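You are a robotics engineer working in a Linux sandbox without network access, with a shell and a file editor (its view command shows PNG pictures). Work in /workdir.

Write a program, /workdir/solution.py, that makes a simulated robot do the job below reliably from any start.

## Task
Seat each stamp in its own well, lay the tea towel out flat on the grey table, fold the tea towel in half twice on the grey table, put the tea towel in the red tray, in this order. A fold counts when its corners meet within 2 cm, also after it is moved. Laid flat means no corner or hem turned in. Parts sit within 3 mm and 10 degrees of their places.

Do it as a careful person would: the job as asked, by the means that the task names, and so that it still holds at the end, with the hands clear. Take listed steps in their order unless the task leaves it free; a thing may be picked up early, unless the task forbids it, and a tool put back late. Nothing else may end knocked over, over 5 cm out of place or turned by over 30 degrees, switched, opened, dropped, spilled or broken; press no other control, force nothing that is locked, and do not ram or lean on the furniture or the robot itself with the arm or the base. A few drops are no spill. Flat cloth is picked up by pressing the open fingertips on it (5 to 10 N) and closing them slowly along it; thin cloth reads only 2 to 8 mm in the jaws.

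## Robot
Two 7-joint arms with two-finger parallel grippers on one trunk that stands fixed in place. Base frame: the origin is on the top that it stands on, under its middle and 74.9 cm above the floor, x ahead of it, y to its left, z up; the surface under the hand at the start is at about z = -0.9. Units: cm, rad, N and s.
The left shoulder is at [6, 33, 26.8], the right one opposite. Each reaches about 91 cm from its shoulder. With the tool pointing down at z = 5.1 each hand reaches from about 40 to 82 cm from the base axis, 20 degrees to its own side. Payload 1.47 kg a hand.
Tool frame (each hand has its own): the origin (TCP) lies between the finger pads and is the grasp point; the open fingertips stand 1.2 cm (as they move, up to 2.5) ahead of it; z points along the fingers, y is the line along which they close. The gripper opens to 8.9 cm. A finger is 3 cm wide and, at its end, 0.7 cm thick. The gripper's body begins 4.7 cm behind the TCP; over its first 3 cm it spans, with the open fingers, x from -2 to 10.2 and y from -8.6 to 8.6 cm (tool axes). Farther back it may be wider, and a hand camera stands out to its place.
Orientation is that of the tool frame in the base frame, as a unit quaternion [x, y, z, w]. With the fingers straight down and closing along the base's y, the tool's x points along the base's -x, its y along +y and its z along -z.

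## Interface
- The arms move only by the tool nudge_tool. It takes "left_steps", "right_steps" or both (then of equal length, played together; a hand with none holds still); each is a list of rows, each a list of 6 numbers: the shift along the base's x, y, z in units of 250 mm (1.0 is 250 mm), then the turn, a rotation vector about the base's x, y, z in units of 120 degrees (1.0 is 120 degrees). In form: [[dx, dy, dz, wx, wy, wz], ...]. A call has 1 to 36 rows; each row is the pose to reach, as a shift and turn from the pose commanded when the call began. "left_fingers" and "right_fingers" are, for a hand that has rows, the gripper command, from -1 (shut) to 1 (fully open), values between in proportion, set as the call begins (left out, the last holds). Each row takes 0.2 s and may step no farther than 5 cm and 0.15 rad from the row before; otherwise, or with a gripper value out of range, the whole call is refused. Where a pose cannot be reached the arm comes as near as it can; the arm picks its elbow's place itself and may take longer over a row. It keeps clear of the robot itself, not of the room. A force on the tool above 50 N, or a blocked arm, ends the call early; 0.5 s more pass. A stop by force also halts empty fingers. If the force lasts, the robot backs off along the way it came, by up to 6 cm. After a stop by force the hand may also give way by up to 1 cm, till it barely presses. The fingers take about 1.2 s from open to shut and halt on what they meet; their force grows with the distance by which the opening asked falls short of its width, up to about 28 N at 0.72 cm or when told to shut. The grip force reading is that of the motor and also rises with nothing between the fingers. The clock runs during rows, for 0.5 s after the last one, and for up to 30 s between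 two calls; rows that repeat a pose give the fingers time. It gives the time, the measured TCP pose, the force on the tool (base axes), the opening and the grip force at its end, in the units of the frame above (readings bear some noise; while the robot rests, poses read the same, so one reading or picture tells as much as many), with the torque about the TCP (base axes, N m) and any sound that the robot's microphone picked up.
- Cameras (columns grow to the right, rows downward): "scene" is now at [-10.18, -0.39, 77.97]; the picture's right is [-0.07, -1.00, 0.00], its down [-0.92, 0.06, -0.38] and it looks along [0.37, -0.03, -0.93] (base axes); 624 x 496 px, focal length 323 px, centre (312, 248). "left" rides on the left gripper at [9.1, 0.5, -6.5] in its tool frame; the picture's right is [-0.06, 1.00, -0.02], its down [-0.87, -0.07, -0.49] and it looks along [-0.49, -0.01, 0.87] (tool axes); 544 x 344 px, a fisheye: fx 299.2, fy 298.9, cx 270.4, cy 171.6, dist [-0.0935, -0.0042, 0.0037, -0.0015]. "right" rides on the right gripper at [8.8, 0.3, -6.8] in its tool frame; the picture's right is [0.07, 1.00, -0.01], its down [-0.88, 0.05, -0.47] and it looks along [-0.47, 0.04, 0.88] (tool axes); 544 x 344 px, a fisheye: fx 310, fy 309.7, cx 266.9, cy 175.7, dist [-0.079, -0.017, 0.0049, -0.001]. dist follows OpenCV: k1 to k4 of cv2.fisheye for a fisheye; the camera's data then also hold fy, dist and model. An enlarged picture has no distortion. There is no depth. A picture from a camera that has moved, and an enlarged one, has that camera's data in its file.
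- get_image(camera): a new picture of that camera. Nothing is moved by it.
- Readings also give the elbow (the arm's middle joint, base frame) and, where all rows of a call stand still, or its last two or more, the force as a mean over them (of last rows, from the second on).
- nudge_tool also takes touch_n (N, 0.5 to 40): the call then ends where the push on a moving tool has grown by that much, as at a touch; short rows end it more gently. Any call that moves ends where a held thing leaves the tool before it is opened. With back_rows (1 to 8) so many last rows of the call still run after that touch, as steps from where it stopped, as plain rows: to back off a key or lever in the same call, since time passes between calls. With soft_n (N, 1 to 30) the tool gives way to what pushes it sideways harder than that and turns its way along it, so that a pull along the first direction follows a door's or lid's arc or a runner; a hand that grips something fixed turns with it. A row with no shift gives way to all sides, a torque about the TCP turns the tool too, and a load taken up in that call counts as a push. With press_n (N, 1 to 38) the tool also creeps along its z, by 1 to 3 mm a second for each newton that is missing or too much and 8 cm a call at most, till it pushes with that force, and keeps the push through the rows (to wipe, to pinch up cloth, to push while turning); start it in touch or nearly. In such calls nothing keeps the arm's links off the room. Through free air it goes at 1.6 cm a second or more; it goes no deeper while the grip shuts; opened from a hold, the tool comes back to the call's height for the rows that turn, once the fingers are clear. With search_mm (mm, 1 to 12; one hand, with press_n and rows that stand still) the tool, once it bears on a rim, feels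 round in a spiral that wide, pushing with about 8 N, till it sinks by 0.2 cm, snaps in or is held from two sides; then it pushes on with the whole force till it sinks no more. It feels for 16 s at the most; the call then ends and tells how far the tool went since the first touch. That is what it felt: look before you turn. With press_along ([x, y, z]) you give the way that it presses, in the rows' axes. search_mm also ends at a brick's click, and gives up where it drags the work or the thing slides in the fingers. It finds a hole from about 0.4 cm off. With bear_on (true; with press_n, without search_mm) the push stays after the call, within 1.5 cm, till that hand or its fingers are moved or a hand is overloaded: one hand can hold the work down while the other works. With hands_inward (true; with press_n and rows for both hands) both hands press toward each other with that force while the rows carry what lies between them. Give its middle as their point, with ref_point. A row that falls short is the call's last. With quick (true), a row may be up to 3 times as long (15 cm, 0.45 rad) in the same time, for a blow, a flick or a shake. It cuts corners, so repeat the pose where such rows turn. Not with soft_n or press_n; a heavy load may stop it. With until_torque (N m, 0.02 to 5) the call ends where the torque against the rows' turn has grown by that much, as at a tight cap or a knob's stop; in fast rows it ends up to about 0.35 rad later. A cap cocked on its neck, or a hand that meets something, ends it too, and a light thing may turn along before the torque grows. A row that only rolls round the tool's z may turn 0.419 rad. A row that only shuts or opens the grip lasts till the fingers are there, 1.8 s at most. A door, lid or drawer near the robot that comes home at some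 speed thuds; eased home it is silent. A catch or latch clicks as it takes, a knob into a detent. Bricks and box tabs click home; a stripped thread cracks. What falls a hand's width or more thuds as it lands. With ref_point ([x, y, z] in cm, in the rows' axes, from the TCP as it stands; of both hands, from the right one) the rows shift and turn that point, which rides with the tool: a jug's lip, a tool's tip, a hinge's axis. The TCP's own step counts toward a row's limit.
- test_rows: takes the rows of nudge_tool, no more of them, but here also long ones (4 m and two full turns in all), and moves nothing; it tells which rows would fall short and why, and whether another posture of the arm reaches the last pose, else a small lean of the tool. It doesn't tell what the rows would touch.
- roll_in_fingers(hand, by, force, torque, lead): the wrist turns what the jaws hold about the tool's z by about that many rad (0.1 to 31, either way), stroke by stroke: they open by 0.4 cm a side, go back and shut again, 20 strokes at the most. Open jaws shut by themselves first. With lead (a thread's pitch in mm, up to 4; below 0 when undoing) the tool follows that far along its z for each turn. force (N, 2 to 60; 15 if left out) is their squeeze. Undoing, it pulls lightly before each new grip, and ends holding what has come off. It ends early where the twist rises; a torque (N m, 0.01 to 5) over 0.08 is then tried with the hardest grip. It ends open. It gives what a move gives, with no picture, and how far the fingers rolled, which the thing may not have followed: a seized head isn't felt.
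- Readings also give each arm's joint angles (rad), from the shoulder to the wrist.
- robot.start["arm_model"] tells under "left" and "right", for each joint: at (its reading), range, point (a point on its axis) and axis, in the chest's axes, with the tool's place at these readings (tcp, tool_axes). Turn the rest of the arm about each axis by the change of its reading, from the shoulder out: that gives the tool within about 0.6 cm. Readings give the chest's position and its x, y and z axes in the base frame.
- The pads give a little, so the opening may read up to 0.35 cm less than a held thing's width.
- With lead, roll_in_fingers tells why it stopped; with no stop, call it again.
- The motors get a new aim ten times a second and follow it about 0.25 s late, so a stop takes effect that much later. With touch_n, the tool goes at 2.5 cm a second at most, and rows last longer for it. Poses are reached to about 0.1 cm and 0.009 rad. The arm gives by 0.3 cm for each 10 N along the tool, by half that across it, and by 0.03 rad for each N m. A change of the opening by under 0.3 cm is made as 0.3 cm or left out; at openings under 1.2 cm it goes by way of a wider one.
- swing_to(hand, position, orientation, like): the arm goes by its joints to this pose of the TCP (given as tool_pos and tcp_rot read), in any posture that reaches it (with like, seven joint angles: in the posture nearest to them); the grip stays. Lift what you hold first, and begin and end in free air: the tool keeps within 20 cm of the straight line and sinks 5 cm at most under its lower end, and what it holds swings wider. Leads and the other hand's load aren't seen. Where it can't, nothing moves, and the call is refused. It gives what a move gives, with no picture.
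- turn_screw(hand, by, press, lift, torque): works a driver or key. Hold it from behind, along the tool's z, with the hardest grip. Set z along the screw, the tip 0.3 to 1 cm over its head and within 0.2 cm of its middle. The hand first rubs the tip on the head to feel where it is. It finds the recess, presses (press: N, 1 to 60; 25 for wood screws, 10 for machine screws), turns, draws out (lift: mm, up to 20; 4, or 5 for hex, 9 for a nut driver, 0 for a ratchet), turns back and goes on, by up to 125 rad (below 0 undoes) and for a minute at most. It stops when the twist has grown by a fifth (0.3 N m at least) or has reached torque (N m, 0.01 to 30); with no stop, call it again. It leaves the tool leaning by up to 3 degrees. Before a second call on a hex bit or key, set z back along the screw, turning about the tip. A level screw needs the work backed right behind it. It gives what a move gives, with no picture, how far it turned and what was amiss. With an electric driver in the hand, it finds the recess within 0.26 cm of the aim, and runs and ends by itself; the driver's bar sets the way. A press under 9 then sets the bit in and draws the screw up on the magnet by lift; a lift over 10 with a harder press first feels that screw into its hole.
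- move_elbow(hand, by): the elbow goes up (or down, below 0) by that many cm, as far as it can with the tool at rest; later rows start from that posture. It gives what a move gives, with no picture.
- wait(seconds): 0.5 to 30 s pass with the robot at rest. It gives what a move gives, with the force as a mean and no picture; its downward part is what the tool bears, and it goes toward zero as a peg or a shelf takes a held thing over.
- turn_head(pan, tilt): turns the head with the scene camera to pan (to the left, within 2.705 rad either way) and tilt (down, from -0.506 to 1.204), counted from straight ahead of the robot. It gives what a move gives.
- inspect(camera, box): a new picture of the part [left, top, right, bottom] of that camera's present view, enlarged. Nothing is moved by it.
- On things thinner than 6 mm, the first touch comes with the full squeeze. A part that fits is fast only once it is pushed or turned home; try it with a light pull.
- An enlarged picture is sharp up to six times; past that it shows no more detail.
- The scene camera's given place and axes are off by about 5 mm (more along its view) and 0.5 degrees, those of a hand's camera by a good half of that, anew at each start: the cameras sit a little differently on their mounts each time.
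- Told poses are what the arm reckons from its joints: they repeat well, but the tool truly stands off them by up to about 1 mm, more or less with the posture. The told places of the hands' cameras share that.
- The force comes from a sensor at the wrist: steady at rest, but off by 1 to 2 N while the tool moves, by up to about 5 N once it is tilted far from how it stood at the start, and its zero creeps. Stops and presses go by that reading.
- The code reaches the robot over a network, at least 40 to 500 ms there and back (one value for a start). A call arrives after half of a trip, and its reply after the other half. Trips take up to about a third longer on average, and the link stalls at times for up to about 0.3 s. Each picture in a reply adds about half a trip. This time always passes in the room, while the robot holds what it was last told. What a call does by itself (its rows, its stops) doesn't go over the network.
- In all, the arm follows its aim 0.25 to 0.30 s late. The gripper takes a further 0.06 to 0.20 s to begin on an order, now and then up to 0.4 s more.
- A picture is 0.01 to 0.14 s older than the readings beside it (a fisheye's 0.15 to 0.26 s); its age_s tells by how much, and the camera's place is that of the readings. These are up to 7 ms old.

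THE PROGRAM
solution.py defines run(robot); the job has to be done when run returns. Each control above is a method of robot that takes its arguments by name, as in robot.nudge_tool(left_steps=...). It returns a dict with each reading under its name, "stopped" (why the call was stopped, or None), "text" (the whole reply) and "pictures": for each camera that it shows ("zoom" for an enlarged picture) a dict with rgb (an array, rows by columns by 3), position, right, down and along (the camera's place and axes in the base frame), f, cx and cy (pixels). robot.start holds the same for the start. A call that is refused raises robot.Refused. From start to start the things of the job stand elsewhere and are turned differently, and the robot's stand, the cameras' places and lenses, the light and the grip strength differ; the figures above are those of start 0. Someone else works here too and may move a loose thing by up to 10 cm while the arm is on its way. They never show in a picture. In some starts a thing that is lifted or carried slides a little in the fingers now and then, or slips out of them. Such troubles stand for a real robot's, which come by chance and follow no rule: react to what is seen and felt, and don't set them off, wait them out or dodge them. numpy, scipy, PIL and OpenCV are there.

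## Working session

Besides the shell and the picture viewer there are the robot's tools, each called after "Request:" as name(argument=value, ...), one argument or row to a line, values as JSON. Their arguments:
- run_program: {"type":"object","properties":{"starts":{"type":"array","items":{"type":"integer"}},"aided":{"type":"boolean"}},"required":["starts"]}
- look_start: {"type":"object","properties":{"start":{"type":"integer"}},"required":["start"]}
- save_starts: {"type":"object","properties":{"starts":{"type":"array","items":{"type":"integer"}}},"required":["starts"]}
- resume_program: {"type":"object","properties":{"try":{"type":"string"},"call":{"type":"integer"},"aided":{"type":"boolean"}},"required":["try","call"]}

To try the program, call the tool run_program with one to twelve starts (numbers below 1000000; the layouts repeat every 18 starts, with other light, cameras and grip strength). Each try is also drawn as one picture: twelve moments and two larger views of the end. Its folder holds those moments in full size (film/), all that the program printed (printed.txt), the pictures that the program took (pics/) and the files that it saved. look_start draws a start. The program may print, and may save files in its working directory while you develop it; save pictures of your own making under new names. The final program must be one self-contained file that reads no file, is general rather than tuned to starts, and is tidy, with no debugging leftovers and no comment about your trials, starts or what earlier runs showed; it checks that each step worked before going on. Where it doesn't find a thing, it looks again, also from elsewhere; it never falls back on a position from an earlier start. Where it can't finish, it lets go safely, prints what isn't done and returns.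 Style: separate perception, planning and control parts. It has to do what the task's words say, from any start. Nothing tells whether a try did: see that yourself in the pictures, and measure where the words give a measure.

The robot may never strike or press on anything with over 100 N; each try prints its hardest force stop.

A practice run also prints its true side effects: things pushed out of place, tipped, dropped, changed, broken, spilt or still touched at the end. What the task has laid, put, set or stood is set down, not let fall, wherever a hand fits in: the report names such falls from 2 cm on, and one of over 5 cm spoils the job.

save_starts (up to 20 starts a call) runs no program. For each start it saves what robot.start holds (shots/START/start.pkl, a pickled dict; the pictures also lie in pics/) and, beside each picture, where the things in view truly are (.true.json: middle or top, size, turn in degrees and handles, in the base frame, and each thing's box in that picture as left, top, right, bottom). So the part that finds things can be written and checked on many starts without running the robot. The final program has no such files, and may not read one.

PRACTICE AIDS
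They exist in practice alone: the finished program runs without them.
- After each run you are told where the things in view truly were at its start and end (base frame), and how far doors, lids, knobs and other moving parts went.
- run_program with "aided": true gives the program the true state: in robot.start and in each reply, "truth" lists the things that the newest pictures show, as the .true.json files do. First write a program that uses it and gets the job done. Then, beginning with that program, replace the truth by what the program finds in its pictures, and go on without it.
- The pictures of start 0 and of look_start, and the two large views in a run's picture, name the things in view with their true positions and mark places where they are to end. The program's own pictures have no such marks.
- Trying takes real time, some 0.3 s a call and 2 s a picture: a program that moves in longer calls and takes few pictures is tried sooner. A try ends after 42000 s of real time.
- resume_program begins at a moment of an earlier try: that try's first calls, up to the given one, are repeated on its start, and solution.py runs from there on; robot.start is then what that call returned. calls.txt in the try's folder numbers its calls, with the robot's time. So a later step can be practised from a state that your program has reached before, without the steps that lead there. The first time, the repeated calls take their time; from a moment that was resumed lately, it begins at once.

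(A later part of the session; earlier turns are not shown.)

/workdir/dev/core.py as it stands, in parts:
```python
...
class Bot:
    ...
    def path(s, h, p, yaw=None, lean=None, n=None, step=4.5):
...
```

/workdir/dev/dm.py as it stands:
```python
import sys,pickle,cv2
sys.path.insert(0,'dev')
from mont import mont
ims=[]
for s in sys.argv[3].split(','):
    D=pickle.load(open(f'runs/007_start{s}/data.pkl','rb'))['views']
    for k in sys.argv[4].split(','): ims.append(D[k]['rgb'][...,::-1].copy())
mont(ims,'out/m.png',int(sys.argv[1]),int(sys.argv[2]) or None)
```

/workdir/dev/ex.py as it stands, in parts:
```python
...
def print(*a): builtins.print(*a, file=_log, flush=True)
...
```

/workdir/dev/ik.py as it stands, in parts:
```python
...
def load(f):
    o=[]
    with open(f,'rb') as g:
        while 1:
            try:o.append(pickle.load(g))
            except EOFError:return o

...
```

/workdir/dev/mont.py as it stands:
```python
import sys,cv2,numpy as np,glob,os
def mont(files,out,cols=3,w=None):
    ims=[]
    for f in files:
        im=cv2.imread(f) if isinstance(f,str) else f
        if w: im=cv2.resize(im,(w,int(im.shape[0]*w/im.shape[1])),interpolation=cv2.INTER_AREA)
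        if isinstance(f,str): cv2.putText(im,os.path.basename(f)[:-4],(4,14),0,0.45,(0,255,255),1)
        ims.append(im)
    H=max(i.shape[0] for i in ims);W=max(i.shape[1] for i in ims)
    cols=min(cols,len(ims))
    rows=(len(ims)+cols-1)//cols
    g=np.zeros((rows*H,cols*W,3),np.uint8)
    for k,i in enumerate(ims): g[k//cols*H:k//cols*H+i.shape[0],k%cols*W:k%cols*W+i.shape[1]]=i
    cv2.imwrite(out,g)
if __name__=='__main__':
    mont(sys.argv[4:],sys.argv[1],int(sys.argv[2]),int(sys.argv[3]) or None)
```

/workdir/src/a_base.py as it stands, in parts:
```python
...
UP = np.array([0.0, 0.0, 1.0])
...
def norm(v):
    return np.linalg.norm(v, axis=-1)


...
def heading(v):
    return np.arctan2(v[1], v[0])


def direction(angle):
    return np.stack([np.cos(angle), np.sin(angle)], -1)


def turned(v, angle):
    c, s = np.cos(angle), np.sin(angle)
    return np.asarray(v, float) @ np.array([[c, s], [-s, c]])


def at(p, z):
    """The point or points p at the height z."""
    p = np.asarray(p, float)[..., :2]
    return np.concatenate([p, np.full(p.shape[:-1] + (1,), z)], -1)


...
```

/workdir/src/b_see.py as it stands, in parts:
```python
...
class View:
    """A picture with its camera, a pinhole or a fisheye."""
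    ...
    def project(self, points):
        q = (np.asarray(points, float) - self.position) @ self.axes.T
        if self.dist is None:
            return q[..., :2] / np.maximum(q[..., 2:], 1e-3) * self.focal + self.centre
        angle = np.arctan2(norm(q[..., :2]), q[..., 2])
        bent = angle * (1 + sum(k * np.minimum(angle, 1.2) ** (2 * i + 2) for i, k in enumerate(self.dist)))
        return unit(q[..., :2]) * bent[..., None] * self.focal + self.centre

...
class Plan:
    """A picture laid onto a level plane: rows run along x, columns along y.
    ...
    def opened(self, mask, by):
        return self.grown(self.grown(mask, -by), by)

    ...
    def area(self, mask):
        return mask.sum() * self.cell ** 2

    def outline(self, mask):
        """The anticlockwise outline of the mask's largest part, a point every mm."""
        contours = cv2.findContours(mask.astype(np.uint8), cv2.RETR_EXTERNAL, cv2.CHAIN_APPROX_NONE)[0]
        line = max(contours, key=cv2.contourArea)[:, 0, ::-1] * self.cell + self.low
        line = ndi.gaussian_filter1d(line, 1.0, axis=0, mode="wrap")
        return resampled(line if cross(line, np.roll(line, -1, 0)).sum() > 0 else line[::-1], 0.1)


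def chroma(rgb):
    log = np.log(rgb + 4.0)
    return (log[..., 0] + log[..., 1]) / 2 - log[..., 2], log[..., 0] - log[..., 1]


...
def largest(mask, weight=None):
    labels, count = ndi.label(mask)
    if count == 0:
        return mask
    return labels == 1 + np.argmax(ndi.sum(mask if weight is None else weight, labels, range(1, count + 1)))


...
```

```bash
cd /workdir; cat runs/018_start2/log.txt | cut -c1-220
```

```text
[4 t=0] lane -15.817484754355075 1.1825152456449253 58.808867778142805
[13 t=151] PINCH fold1 bis w 4.5 l z0 2.5 closed 0.45 5.2 lifted 0.25 27.3 dt 9.4
[13 t=151] PINCH fold1 bis w 4.5 r z0 2.52 closed 0.28 4.2 lifted 0.28 3.9 dt 9.4
[16 t=155] hang off 3.6 2.8 common 1.0 F -0.3 TRUE [[31.9, -12.2, 10.3], [33.8, -8.6, 10.7], [33.1, 19.4, 11.7], [31.4, 16.6, 11.9]] 0.08 31.6
[19 t=159] wait off 3.6 2.8 common 1.0 F -0.4 TRUE [[31.9, -12.2, 10.3], [33.8, -8.6, 10.7], [33.1, 19.4, 11.7], [31.5, 16.6, 11.9]] 0.08 31.6
[20 t=162] None
[22 t=164] vshake off 3.1 2.5 common 0.7 F -0.1 TRUE [[33.6, -12.5, 9.8], [34.2, -9.4, 10.4], [32.4, 19.1, 11.6], [29.9, 16.6, 11.9]] 0.08 31.6
[25 t=168] tilt15 off 3.0 2.5 common 0.7 F -0.2 TRUE [[33.7, -12.4, 9.8], [34.3, -9.4, 10.4], [32.2, 19.1, 11.5], [30.1, 16.6, 11.8]] 0.08 31.5
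[28 t=172] at30 off 1.8 8.4 common 4.8 F -0.2 TRUE [[34.2, -1.7, 6.0], [34.8, 0.1, 6.9], [27.1, 20.2, 19.8], [26.3, 11.8, 19.0]] 0.11 37.5
[31 t=177] tilt30 off 2.9 2.6 common 0.6 F -0.4 TRUE [[34.0, -12.5, 9.8], [34.6, -9.6, 10.3], [32.1, 19.1, 11.6], [30.0, 16.5, 11.9]] 0.09 31.5
[32 t=179] None
[34 t=180] xshake off 3.1 2.7 common 0.6 F -0.2 TRUE [[34.1, -12.5, 9.8], [34.6, -9.4, 10.3], [32.4, 19.1, 11.6], [29.7, 16.4, 11.9]] 0.09 31.6
[35 t=183] None
[37 t=185] yshake off 2.8 1.8 common 0.8 F -0.2 TRUE [[34.4, -12.4, 9.8], [34.8, -9.6, 10.3], [32.0, 19.0, 11.6], [30.4, 17.2, 11.8]] 0.09 31.6
[38 t=189] None
[40 t=190] yshake2 off 2.9 2.1 common 0.7 F -0.3 TRUE [[34.2, -12.4, 9.8], [34.7, -9.5, 10.3], [32.1, 19.0, 11.6], [30.0, 16.9, 11.8]] 0.09 31.6
[42 t=190] end TRUE [[34.3, -12.4, 9.8], [34.7, -9.5, 10.3], [32.2, 19.0, 11.6], [30.2, 17.0, 11.8]] 0.09 31.6
```

```bash
cd /workdir; python3 dev/vw.py 11 all "scene (heap|kite|spread|laid).*towel" 8 230
```

```text
53
```

View /workdir/out/m.png

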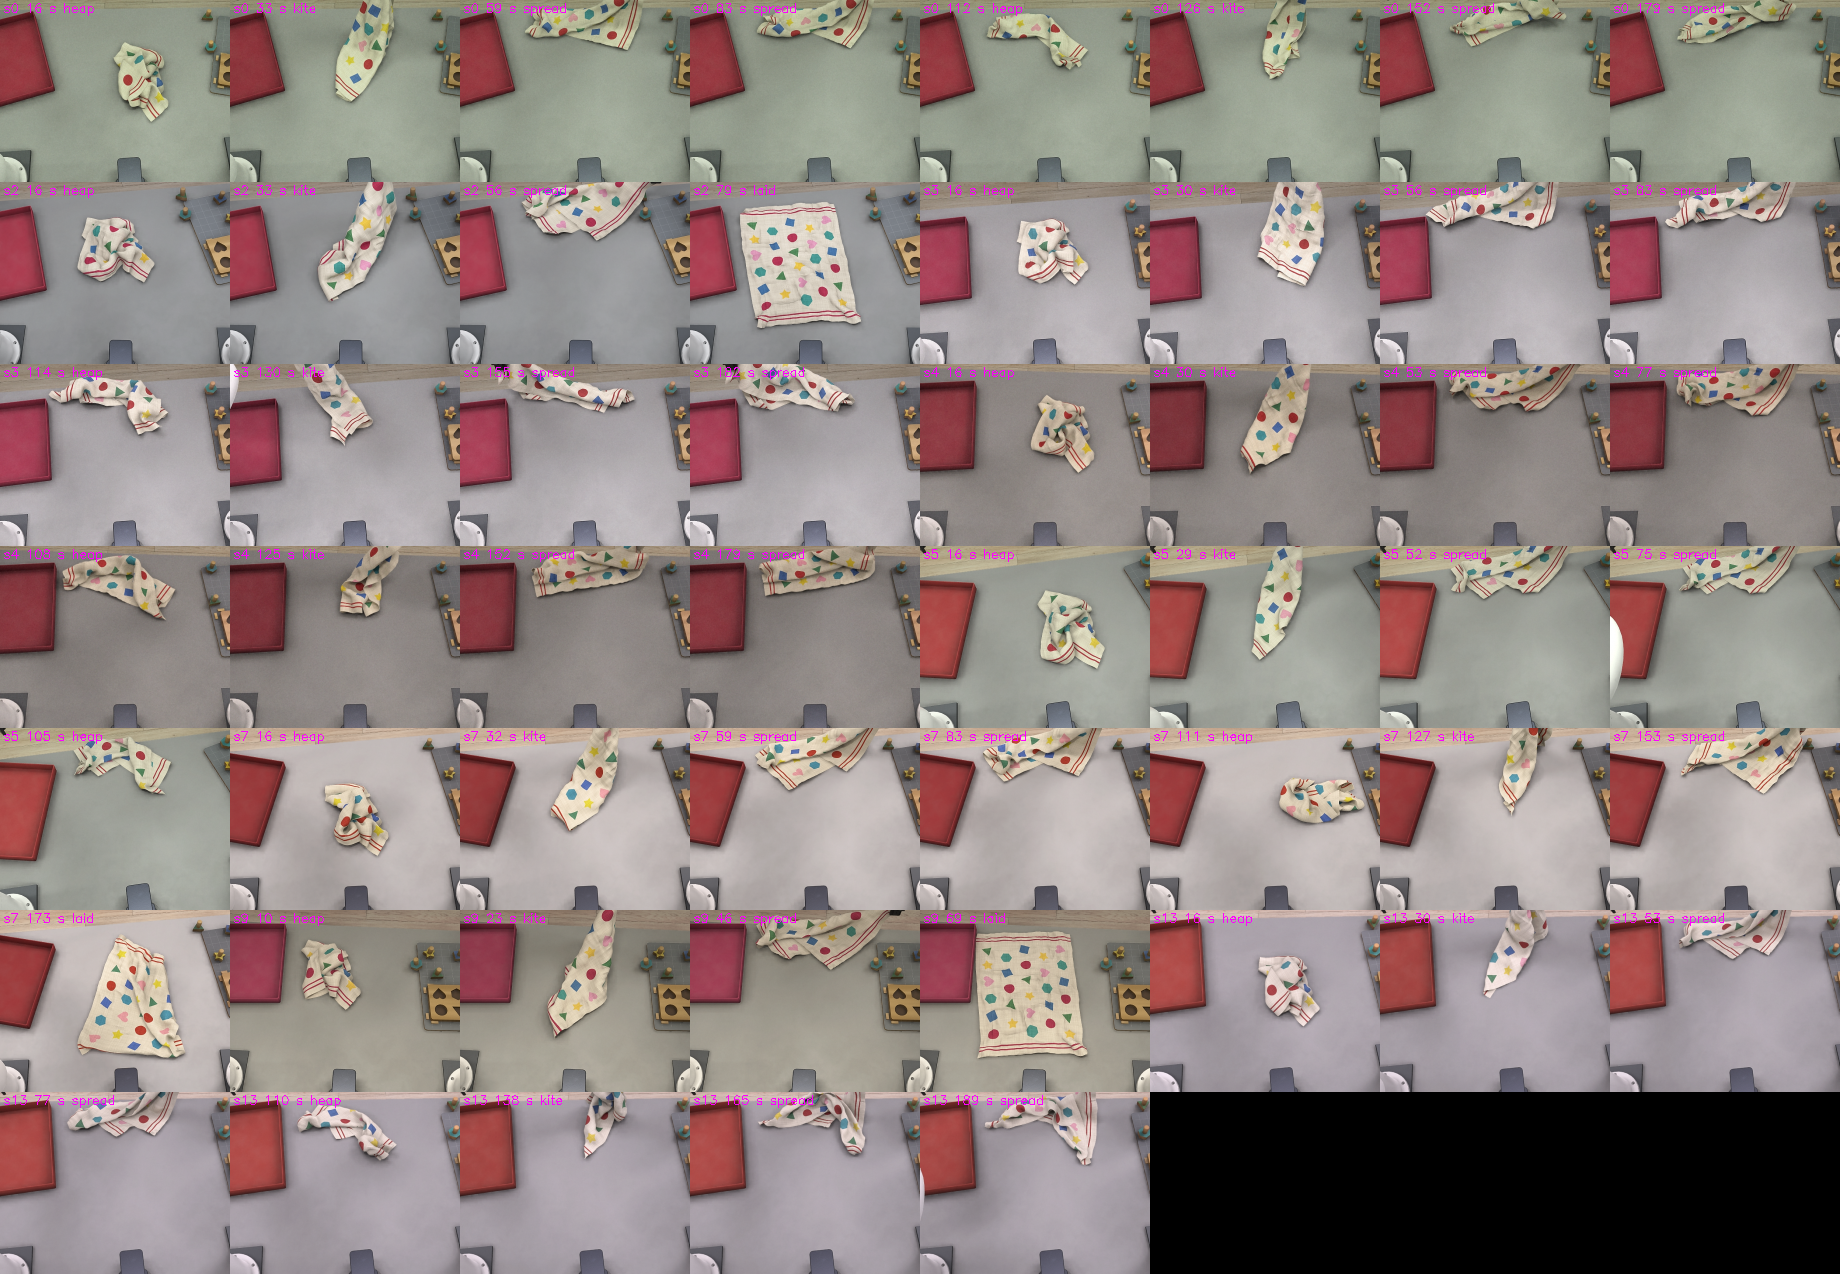

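```bash
cd /workdir
python3 dev/dm.py 5 380 3,13 survey,holder0,holder1,star0,star1,triangle0,heart0,heart1,hexagon0,square1; python3 - <<'E'
import pickle,numpy as np
np.set_printoptions(precision=2,suppress=True)
D=pickle.load(open('/workdir/runs/007_start3/data.pkl','rb'))
T=D['truth']; print(type(T))
for t in (T.values() if isinstance(T,dict) else T):
    if 'stamp' in t['name'] or 'board' in t['name']: print(t)
for k,v in D['views'].items(): print(k,np.array(v['position']),round(v['f']),v.get('tool') and np.array(v['tool'][0]))
print(v.keys())
E
```

```text
<class 'list'>
{'name': 'yellow star stamp', 'centre': [42.0, -31.4, 2.3], 'size': [3.9, 3.7, 3.9], 'yaw': 24.0, 'tilt': 0, 'foot_top_z': [0.4, 4.2]}
{'name': 'green triangle stamp', 'centre': [45.5, -36.9, 2.3], 'size': [3.9, 3.4, 3.9], 'yaw': -91.0, 'tilt': 0, 'foot_top_z': [0.4, 4.2]}
{'name': 'red round stamp', 'centre': [42.4, -50.4, 2.0], 'size': [3.6, 3.6, 3.9], 'yaw': -88.0, 'tilt': 12, 'foot_top_z': [-0.3, 4.3]}
{'name': 'blue square stamp', 'centre': [41.7, -42.7, 2.3], 'size': [3.1, 3.1, 3.9], 'yaw': 169.0, 'tilt': 0, 'foot_top_z': [0.4, 4.2]}
{'name': 'teal hexagon stamp', 'centre': [51.8, -30.4, 2.3], 'size': [3.4, 4.0, 3.9], 'yaw': -17.0, 'tilt': 0, 'foot_top_z': [0.4, 4.2]}
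{'name': 'pink heart stamp', 'centre': [49.0, -47.4, 2.3], 'size': [3.9, 3.6, 3.9], 'yaw': 177.0, 'tilt': 0, 'foot_top_z': [0.4, 4.2]}
{'name': 'grey project board', 'centre': [38.0, -38.6, 0.3], 'size': [20.2, 29.4, 0.9], 'yaw': 89.0, 'tilt': 0, 'foot_top_z': [-0.2, 0.7]}
{'name': 'wooden stamp holder', 'centre': [31.7, -38.5, 1.3], 'size': [17.3, 11.8, 1.4], 'yaw': 89.0, 'tilt': 2, 'foot_top_z': [0.4, 2.2]}
survey_f [ 58.47 -36.5   34.5 ] 300 [ 49.95 -37.05  27.97]
survey [ 58.46 -36.51  34.49] 418 [ 49.95 -37.05  27.97]
lsurvey_f [54.14 11.87 42.97] 304 [44.99 12.02 36.03]
lsurvey [54.14 11.87 42.97] 268 [44.99 12.02 36.03]
holder0 [ 33.51 -45.73  19.56] 426 [ 31.5  -37.47  12.94]
holder1 [ 39.21 -37.91  19.67] 426 [ 30.73 -38.57  13.04]
holder2 [ 32.39 -30.99  19.66] 426 [ 31.58 -39.43  13.04]
star0 [ 41.99 -27.87  19.9 ] 1049 [ 41.16 -36.31  13.28]
star1 [ 42.83 -22.92  14.9 ] 937 [ 42.01 -31.41   8.33]
triangle0 [ 46.59 -33.41  19.89] 1053 [ 43.28 -41.3   13.3 ]
triangle1 [ 48.71 -29.16  14.93] 931 [ 45.4  -37.02   8.3 ]
round0 [ 44.47 -47.39  19.61] 1056 [ 38.99 -53.91  13.  ]
round1 [ 47.89 -43.98  14.58] 930 [ 42.38 -50.48   7.97]
square0 [ 44.42 -40.4   19.85] 1046 [ 37.24 -45.09  13.31]
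square1 [ 48.9  -37.97  14.78] 929 [ 41.72 -42.67   8.28]
hexagon0 [ 55.04 -29.19  19.99] 1061 [ 46.91 -31.49  13.32]
hexagon1 [ 59.88 -28.09  15.04] 942 [ 51.73 -30.38   8.37]
heart0 [ 52.53 -47.11  19.94] 1061 [ 44.01 -46.93  13.32]
heart1 [ 57.6  -47.54  14.9 ] 931 [ 49.12 -47.29   8.22]
towel0 [43.13 -3.88 30.92] 493 [33.95 -3.76 23.94]
scene_f [-10.29  -0.35  77.88] 281 None
scene [-10.29  -0.35  77.88] 708 None
scene_towel [-10.29  -0.35  77.88] 1268 None
dict_keys(['position', 'right', 'down', 'along', 'f', 'cx', 'cy', 'age_s', 'rgb'])
```

View /workdir/out/m.png

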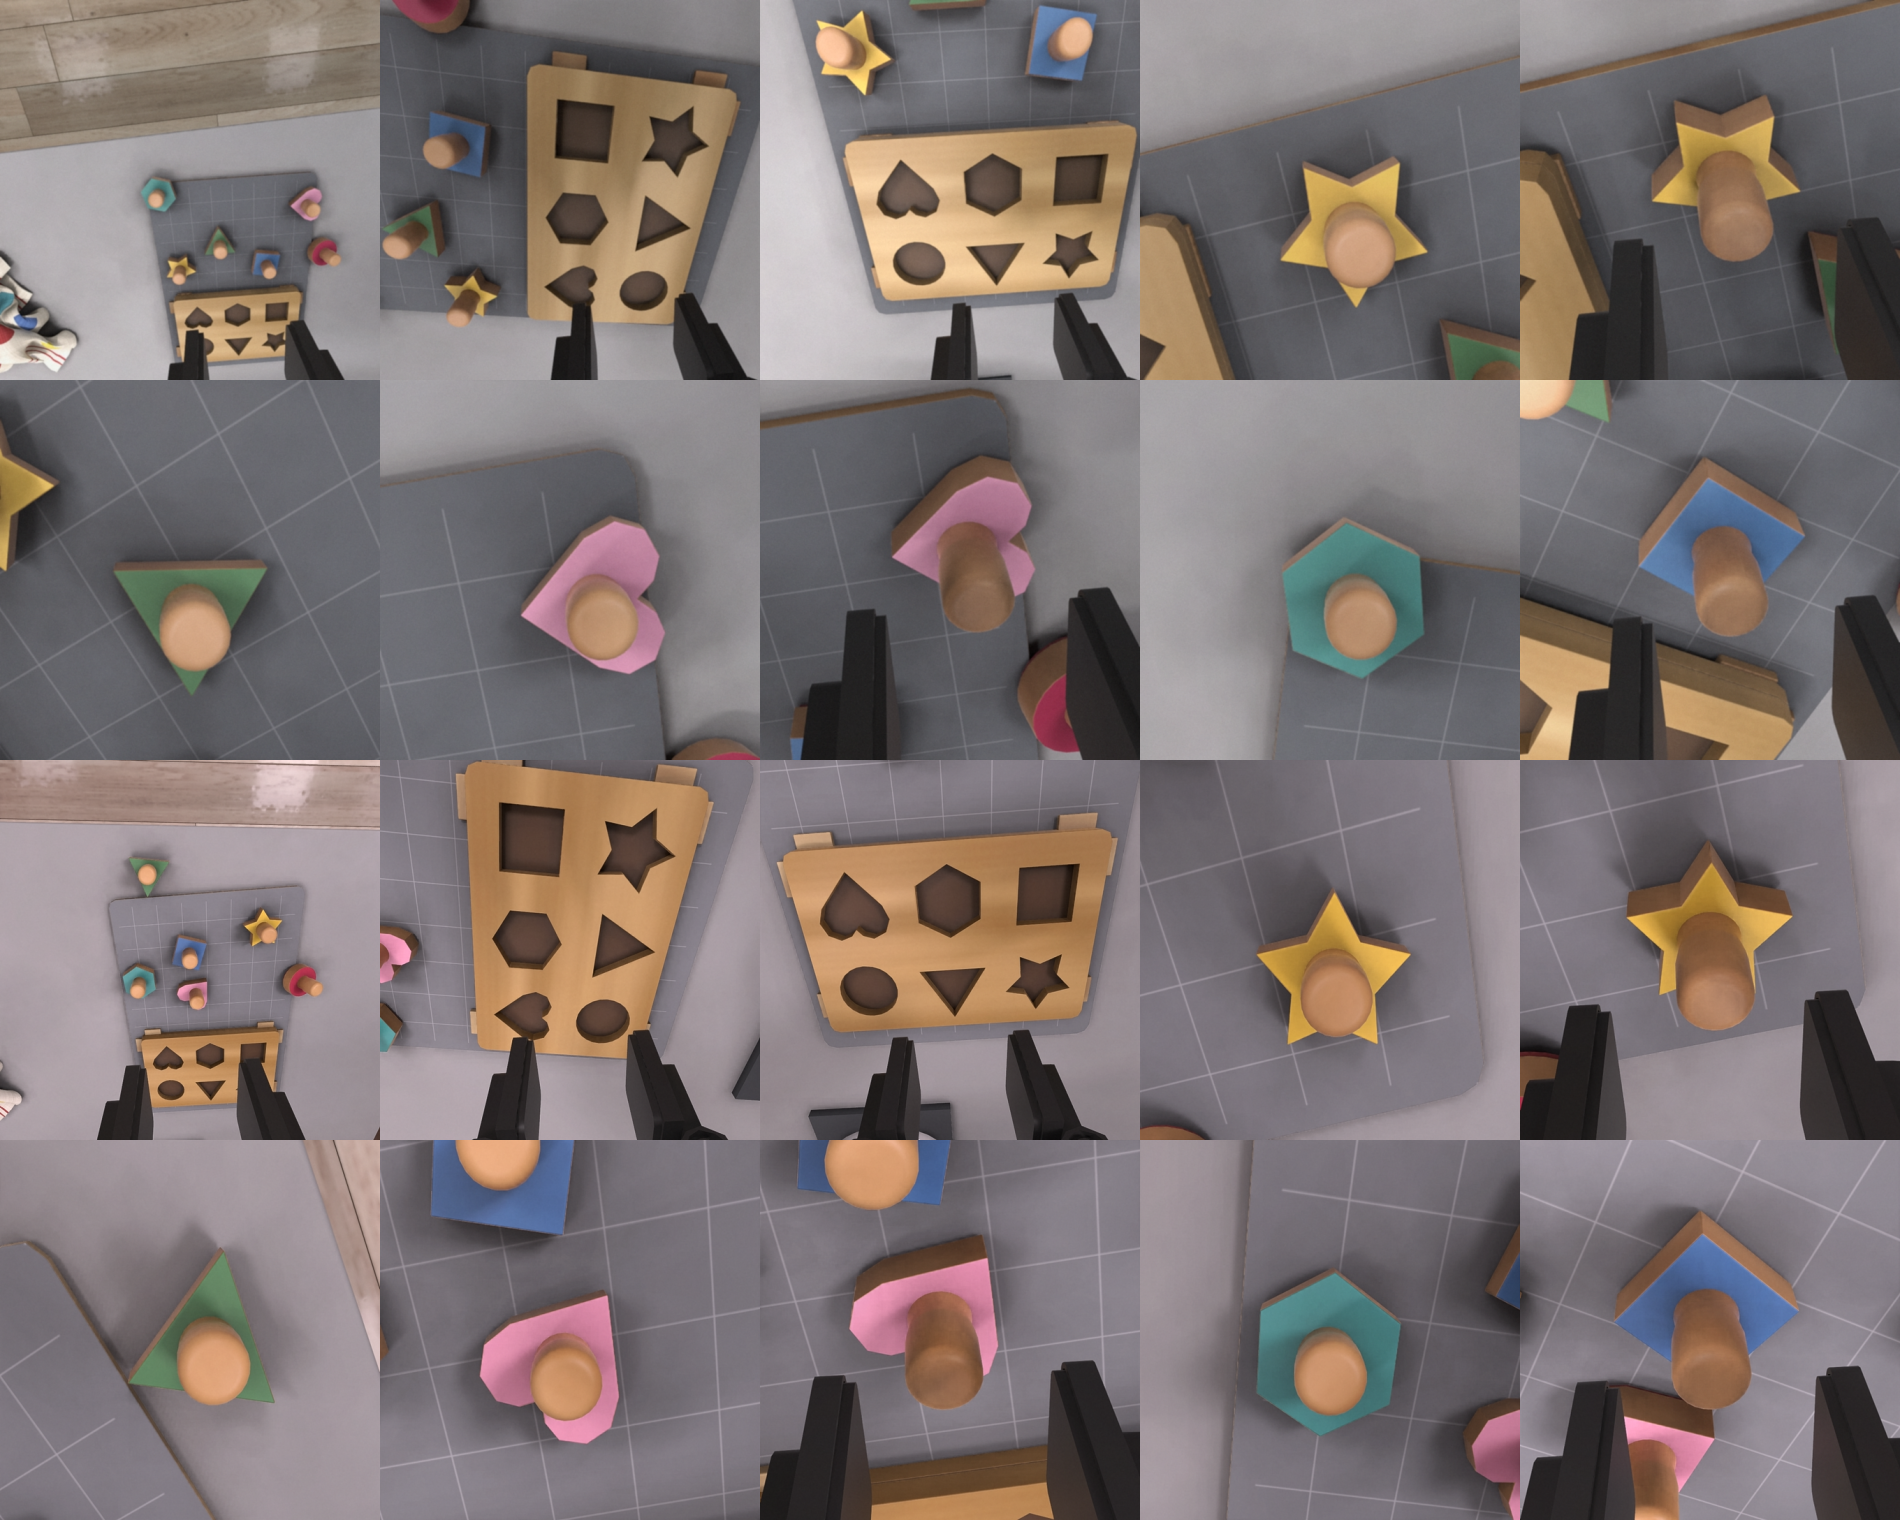

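```bash
cd /workdir && cat > dev/lib.py <<'E'
import sys,glob,pickle,re
sys.path.insert(0,'/workdir/dev')
from mont import mont
for _f in sorted(glob.glob('/workdir/src/*.py')): exec(compile(open(_f).read(),_f,'exec'))
np.set_printoptions(precision=2,suppress=True,linewidth=200)
S7=[0,1,2,3,4,6,7,9,11,13,14,15]
def d7(s):
    D=pickle.load(open(f'/workdir/runs/007_start{s}/data.pkl','rb')); T={}
    for t in D['truth']: T.setdefault(t['name'],t)
    return D['views'],T
NAMES=dict(star='yellow star stamp',triangle='green triangle stamp',round='red round stamp',square='blue square stamp',hexagon='teal hexagon stamp',heart='pink heart stamp')
E
cat > /tmp/t.py <<'E'
exec(open('/workdir/dev/lib.py').read())
R={}
for s in S7:
    V,T=d7(s); h=T['wooden stamp holder']; g=Plan(View(V['survey']),np.array([45,-35,-0.4]),22,0.2).grey
    print(s,np.array(g),h['size'],h['tilt'],h['foot_top_z'],T['grey project board']['foot_top_z'],[T[n]['size'][2] for n in NAMES.values()],[T[n]['tilt'] for n in NAMES.values()])
    for k,n in NAMES.items():
      for j in '01':
        t=T[n]
        if t['tilt']>3 or (s,k)==(7,'heart'): continue
        v=View(V[k+j]); c=np.array(t['centre']); H=t['size'][2]
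        def col(p):
            q=v.project(p).round().astype(int).reshape(-1,2); rgb=cv2.blur(v.rgb,(3,3))[q[:,1],q[:,0]].astype(float); y,r=chroma(rgb); return np.median(y)-g[0],np.median(r)-g[1],np.median(rgb.max(-1))
        u=heading(v.position-c)
        R.setdefault(k,[]).append(col(at(c[:2]+direction(u+np.linspace(-1.6,1.6,30))*0.25*H,c[2]-H/2+0.34*H)))
        R.setdefault('knob',[]).append(col(c+UP*H/2))
        if j=='1': R.setdefault('knobside',[]).append(col(c+UP*0.1*H+at(direction(u)*.7,0)))
    v=View(V['holder1']); c=at(h['centre'],h['centre'][2]+h['size'][2]/2); R.setdefault('holder',[]).append(col(c)); R.setdefault('well',[]).append(col(c+at(direction(np.radians(h['yaw']-90))*2.5,0)))
for k,v in R.items(): print(k,np.percentile(v,[0,15,50,85,100],axis=0).T.round(2).tolist())
E
python3 /tmp/t.py
```

```text
0 [ 0.06 -0.06] [15.8, 10.8, 1.3] 0 [-0.3, 1.0] [-0.9, 0.1] [3.5, 3.5, 3.5, 3.5, 3.5, 3.5] [0, 0, 0, 0, 12, 0]
1 [ 0.02 -0.02] [18.2, 12.4, 1.5] 0 [0.3, 1.8] [-0.6, 0.3] [4.1, 4.1, 4.1, 4.1, 4.1, 4.1] [0, 0, 0, 0, 0, 0]
2 [0.02 0.01] [17.2, 11.8, 1.4] 0 [0.2, 1.6] [-0.4, 0.6] [3.9, 3.9, 3.9, 3.9, 3.9, 3.9] [0, 14, 0, 0, 12, 0]
3 [-0.    0.02] [17.3, 11.8, 1.4] 2 [0.4, 2.2] [-0.2, 0.7] [3.9, 3.9, 3.9, 3.9, 3.9, 3.9] [0, 0, 12, 0, 0, 0]
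4 [0.01 0.02] [16.0, 10.9, 1.3] 0 [0.5, 1.8] [-0.1, 0.9] [3.6, 3.6, 3.6, 3.6, 3.6, 3.6] [13, 0, 0, 0, 0, 0]
6 [0.03 0.05] [16.5, 11.2, 1.4] 0 [0.5, 1.8] [-0.6, 0.5] [3.7, 3.7, 3.7, 3.7, 3.7, 3.7] [0, 0, 0, 0, 0, 0]
7 [0.04 0.01] [16.1, 11.0, 1.3] 0 [-0.1, 1.2] [-0.8, 0.3] [3.6, 3.6, 3.6, 3.6, 3.6, 3.6] [0, 0, 0, 0, 0, 0]
9 [0.05 0.02] [16.7, 11.4, 1.4] 0 [0.3, 1.6] [-0.4, 0.7] [3.7, 3.7, 3.7, 3.7, 3.7, 3.7] [0, 0, 0, 0, 16, 0]
11 [-0.13 -0.04] [18.2, 12.4, 1.5] 2 [-0.2, 1.7] [-0.9, 0.2] [4.1, 4.1, 4.1, 4.1, 4.1, 4.1] [0, 0, 0, 15, 0, 0]
13 [-0.    0.07] [17.6, 12.0, 1.4] 0 [-0.1, 1.3] [-0.7, 0.2] [3.9, 3.9, 3.9, 3.9, 3.9, 3.9] [0, 0, 19, 0, 0, 0]
14 [0.13 0.04] [15.8, 10.8, 1.3] 0 [0.1, 1.4] [-0.5, 0.6] [3.5, 3.5, 3.5, 3.5, 3.5, 3.5] [0, 20, 0, 0, 14, 0]
15 [-0.04 -0.06] [16.8, 11.4, 1.4] 0 [-0.2, 1.2] [-0.8, 0.3] [3.7, 3.7, 3.7, 3.7, 3.7, 3.7] [0, 0, 0, 0, 0, 0]
star [[-0.01, 0.72, 0.82, 1.0, 1.22], [0.0, 0.1, 0.15, 0.19, 0.2], [74.0, 139.57, 165.0, 184.92, 217.5]]
knob [[-0.03, 0.39, 0.44, 0.51, 0.68], [-0.01, 0.16, 0.2, 0.24, 0.29], [70.0, 111.3, 163.5, 209.0, 240.0]]
knobside [[0.05, 0.42, 0.5, 0.61, 0.81], [-0.35, 0.17, 0.25, 0.3, 0.38], [64.0, 88.0, 107.0, 130.0, 152.0]]
triangle [[-0.02, 0.1, 0.2, 0.42, 0.47], [-0.36, -0.31, 0.02, 0.15, 0.26], [83.5, 87.48, 104.0, 121.15, 161.0]]
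round [[0.2, 0.27, 0.34, 0.51, 0.71], [0.63, 0.71, 0.81, 0.94, 1.04], [103.0, 121.08, 135.0, 151.95, 171.0]]
square [[-0.56, -0.5, -0.45, -0.42, -0.39], [-0.35, -0.3, -0.24, -0.19, -0.14], [87.5, 100.8, 128.75, 147.85, 159.5]]
heart [[-0.01, 0.04, 0.07, 0.15, 0.37], [0.07, 0.3, 0.34, 0.39, 0.4], [97.5, 142.72, 161.0, 209.85, 230.5]]
holder [[0.31, 0.38, 0.44, 0.5, 0.51], [0.15, 0.16, 0.19, 0.22, 0.22], [169.0, 180.3, 194.0, 209.05, 225.0]]
well [[0.17, 0.22, 0.26, 0.29, 0.32], [0.17, 0.18, 0.2, 0.23, 0.25], [81.0, 82.0, 90.0, 98.05, 101.0]]
hexagon [[-0.38, -0.32, -0.27, -0.23, -0.2], [-0.65, -0.57, -0.48, -0.42, -0.37], [108.5, 115.25, 128.5, 143.12, 147.5]]
```

```bash
cd /workdir && cat > /tmp/t.py <<'E'
exec(open('/workdir/dev/lib.py').read())
ims=[]
for s in (13,1):
    V,T=d7(s); h=T['wooden stamp holder']; g=Plan(View(V['survey']),np.array([45,-35,-0.4]),22,0.2).grey; k=h['size'][0]/17
    c=at(h['centre'],h['foot_top_z'][1]); pl=Plan(View(V['holder1']),c,10.5,0.025,g); pl.yellow+=pl.grey[0]-g[0]
    wood=largest(pl.opened((pl.yellow>0.3)&(pl.light>135),0.05)); holes=pl.opened(ndi.binary_fill_holes(wood)&~wood,0.03); L,n=ndi.label(holes)
    for i in range(1,n+1):
        if pl.area(L==i)<3: continue
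        o=turned(pl.outline(L==i)-c[:2],-np.radians(h['yaw']-90))/k; m=turned(pl.xy[L==i].mean(0)-c[:2],-np.radians(h['yaw']-90))/k
        p=cv2.approxPolyDP((o-m).astype(np.float32),0.04,True)[:,0]; r=norm(o-m); print(m,round(pl.area(L==i)/k/k,2),r.min().round(2),r.max().round(2),p.round(2).astype(float).round(2).tolist() if m[0]>0 and m[1]>3 else len(p))
    ims.append(pl.rgb[::-1,::-1,::-1].astype(np.uint8))
    t=T[NAMES['heart']];H=t['size'][2]; print([T[n]['size'] for n in NAMES.values()],k,t)
    for j in '01':
        c=at(t['centre'],t['foot_top_z'][0]+.34*H); pl=Plan(View(V['heart'+j]),c,3,0.0125,g); ims.append(pl.rgb[::-1,::-1,::-1].astype(np.uint8))
        m=pl.opened((np.hypot(pl.yellow-.07,pl.red-.35)<.17),0.03); o=turned(pl.outline(m)-c[:2],-np.radians(t['yaw']-90))/k;print(cv2.approxPolyDP(o.astype(np.float32),0.04,True)[:,0].astype(float).round(2).tolist(), View(V['heart'+j]).position-c)
mont(ims,'out/m.png',3,480)
E
python3 /tmp/t.py
```

```text
[-2.79  0.03] 7.07 1.15 2.27 5
[-2.71 -5.31] 7.43 1.18 2.08 11
[-2.86  5.37] 10.2 1.77 1.8 23
[2.49 0.09] 10.7 1.74 2.01 7
[2.21 5.42] 9.19 0.97 2.16 [[-1.51, 0.95], [-1.31, 0.34], [-0.97, 0.0], [-1.34, -0.42], [-1.48, -0.98], [-1.15, -1.67], [-0.44, -1.96], [0.36, -1.64], [2.15, -0.02], [2.16, 0.06], [0.42, 1.59], [-0.37, 1.92], [-0.56, 1.91], [-1.17, 1.64]]
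[ 2.57 -5.26] 10.0 1.56 2.19 6
[[3.9, 3.7, 3.9], [3.9, 3.4, 3.9], [3.6, 3.6, 3.9], [3.1, 3.1, 3.9], [3.5, 4.0, 3.9], [3.9, 3.7, 3.9]] 1.035294117647059 {'name': 'pink heart stamp', 'centre': [42.3, -38.6, 1.8], 'size': [3.9, 3.7, 3.9], 'yaw': 48.0, 'tilt': 0, 'foot_top_z': [-0.1, 3.8]}
[[-1.0, -1.88], [-0.19, -1.6], [1.53, -0.05], [1.53, 0.03], [-0.19, 1.56], [-0.99, 1.89], [-1.61, 1.64], [-1.74, 1.5], [-1.97, 0.97], [-1.76, 0.34], [-1.55, 0.15], [-1.47, 0.15], [-1.28, 0.37], [-0.95, 0.57], [-0.5, 0.72], [-0.22, 0.73], [0.06, 0.64], [0.27, 0.45], [0.43, 0.01], [0.38, -0.28], [0.1, -0.78], [-0.16, -1.06], [-0.51, -1.21], [-0.89, -1.21], [-1.16, -1.11], [-1.49, -0.76], [-1.6, -0.3], [-1.65, -0.25], [-1.8, -0.38], [-1.97, -0.93], [-1.7, -1.55], [-1.63, -1.63]] [ 3.53  0.14 18.33]
[[-0.94, -1.87], [-0.13, -1.57], [1.58, -0.03], [-0.17, 1.58], [-0.99, 1.86], [-1.53, 1.65], [-1.67, 1.53], [-1.93, 0.91], [-1.73, 0.37], [-1.52, 0.17], [-0.91, 0.44], [-0.52, 0.71], [-0.14, 0.73], [0.13, 0.62], [0.33, 0.42], [0.47, -0.03], [0.3, -0.47], [-1.06, -1.81]] [ 8.56 -0.44 13.28]
[-2.77  5.12] 10.49 1.8 1.84 19
[-2.64 -0.28] 7.14 1.15 2.29 6
[-2.52 -5.63] 7.48 1.18 2.09 13
[2.35 5.19] 9.33 0.99 2.17 [[-1.52, 0.97], [-1.35, 0.38], [-0.99, -0.03], [-1.31, -0.37], [-1.49, -0.99], [-1.17, -1.66], [-0.5, -1.95], [-0.32, -1.95], [0.37, -1.66], [2.15, -0.02], [2.17, 0.07], [0.34, 1.65], [-0.34, 1.93], [-0.53, 1.95], [-1.2, 1.64]]
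[ 2.67 -0.18] 10.83 1.75 2.01 9
[ 2.77 -5.55] 10.05 1.56 2.2 6
[[4.1, 3.9, 4.1], [4.1, 3.5, 4.1], [3.7, 3.7, 4.1], [3.2, 3.2, 4.1], [3.6, 4.2, 4.1], [4.1, 3.8, 4.1]] 1.0705882352941176 {'name': 'pink heart stamp', 'centre': [54.4, -41.9, 2.0], 'size': [4.1, 3.8, 4.1], 'yaw': 113.0, 'tilt': 0, 'foot_top_z': [0.0, 4.0]}
[[-1.8, -1.11], [-1.47, -1.76], [-0.77, -2.0], [-0.01, -1.66], [1.69, -0.08], [-0.13, 1.51], [-0.92, 1.75], [-1.57, 1.41], [-1.83, 0.83], [-1.67, 0.3], [-1.42, 0.66], [-1.21, 0.84], [-0.77, 0.99], [-0.49, 0.96], [-0.07, 0.78], [0.38, 0.45], [0.58, 0.03], [0.57, -0.33], [0.45, -0.58], [0.25, -0.77], [-0.01, -0.88], [-0.38, -0.92], [-1.03, -0.83], [-1.53, -0.44], [-1.69, -0.66]] [ 4.26  0.2  18.27]
[[-0.8, 1.69], [-1.4, 1.44], [0.35, 0.43], [0.51, 0.21], [0.61, -0.15], [0.58, -0.43], [0.45, -0.67], [0.24, -0.86], [-0.02, -0.96], [-0.38, -0.94], [-0.72, -0.78], [-1.61, -0.57], [-1.79, -1.19], [-1.51, -1.78], [-0.82, -2.06], [-0.05, -1.76], [1.67, -0.18], [-0.11, 1.43]] [ 9.23 -0.46 13.41]
```

View /workdir/out/m.png

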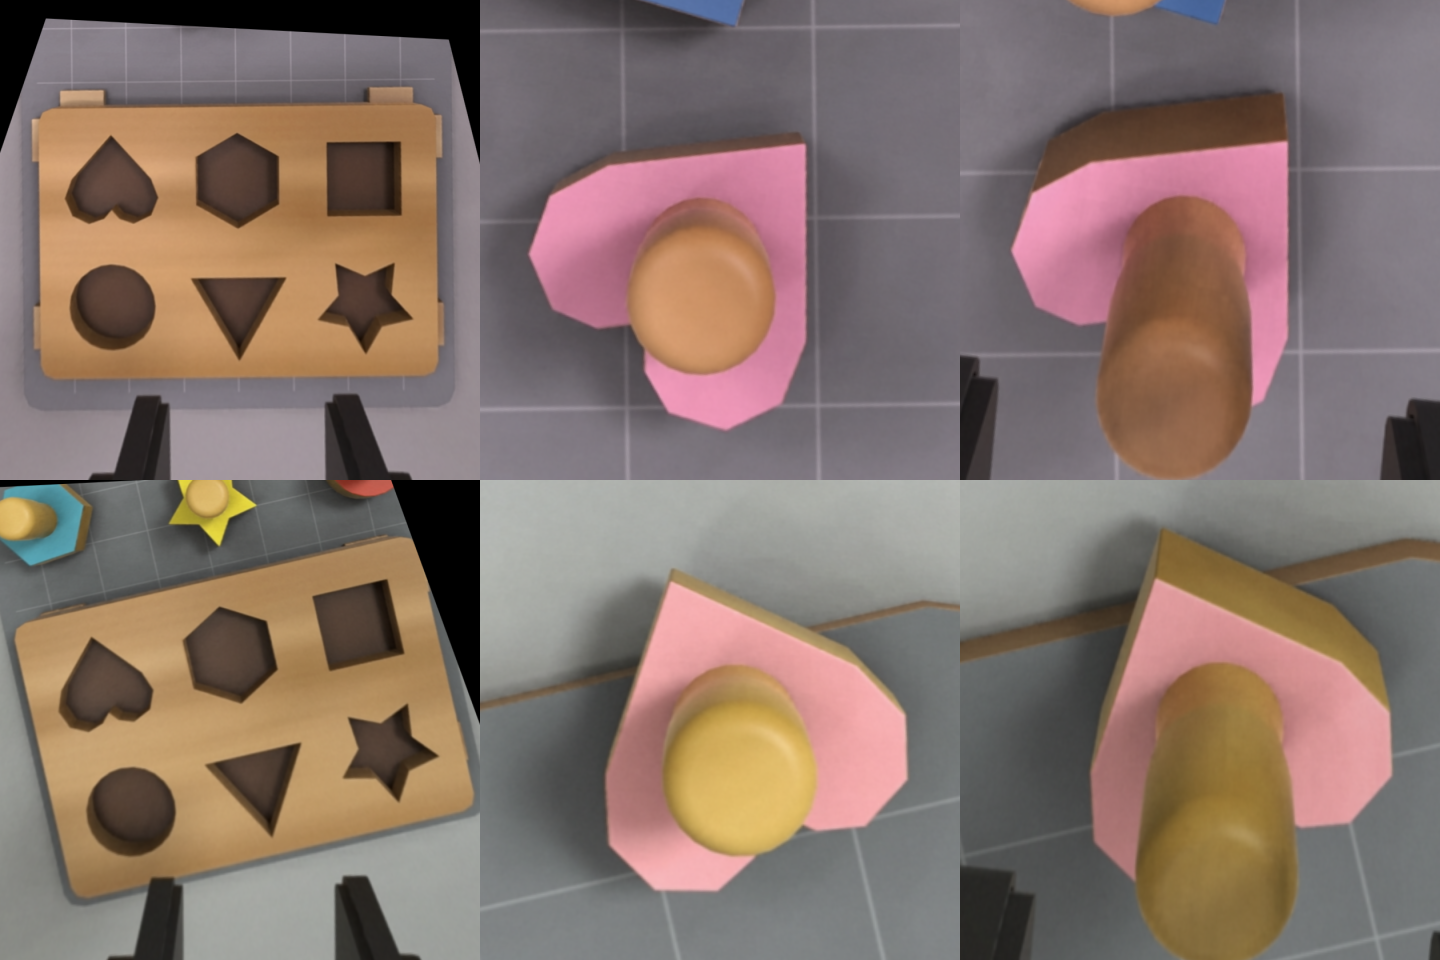

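```bash
cd /workdir && python3 dev/dm.py 12 150 0,1,2,3,4,6,7,9,11,13,14,15 star1,triangle1,round1,square1,hexagon1,heart1
```

```text
(no output)
```

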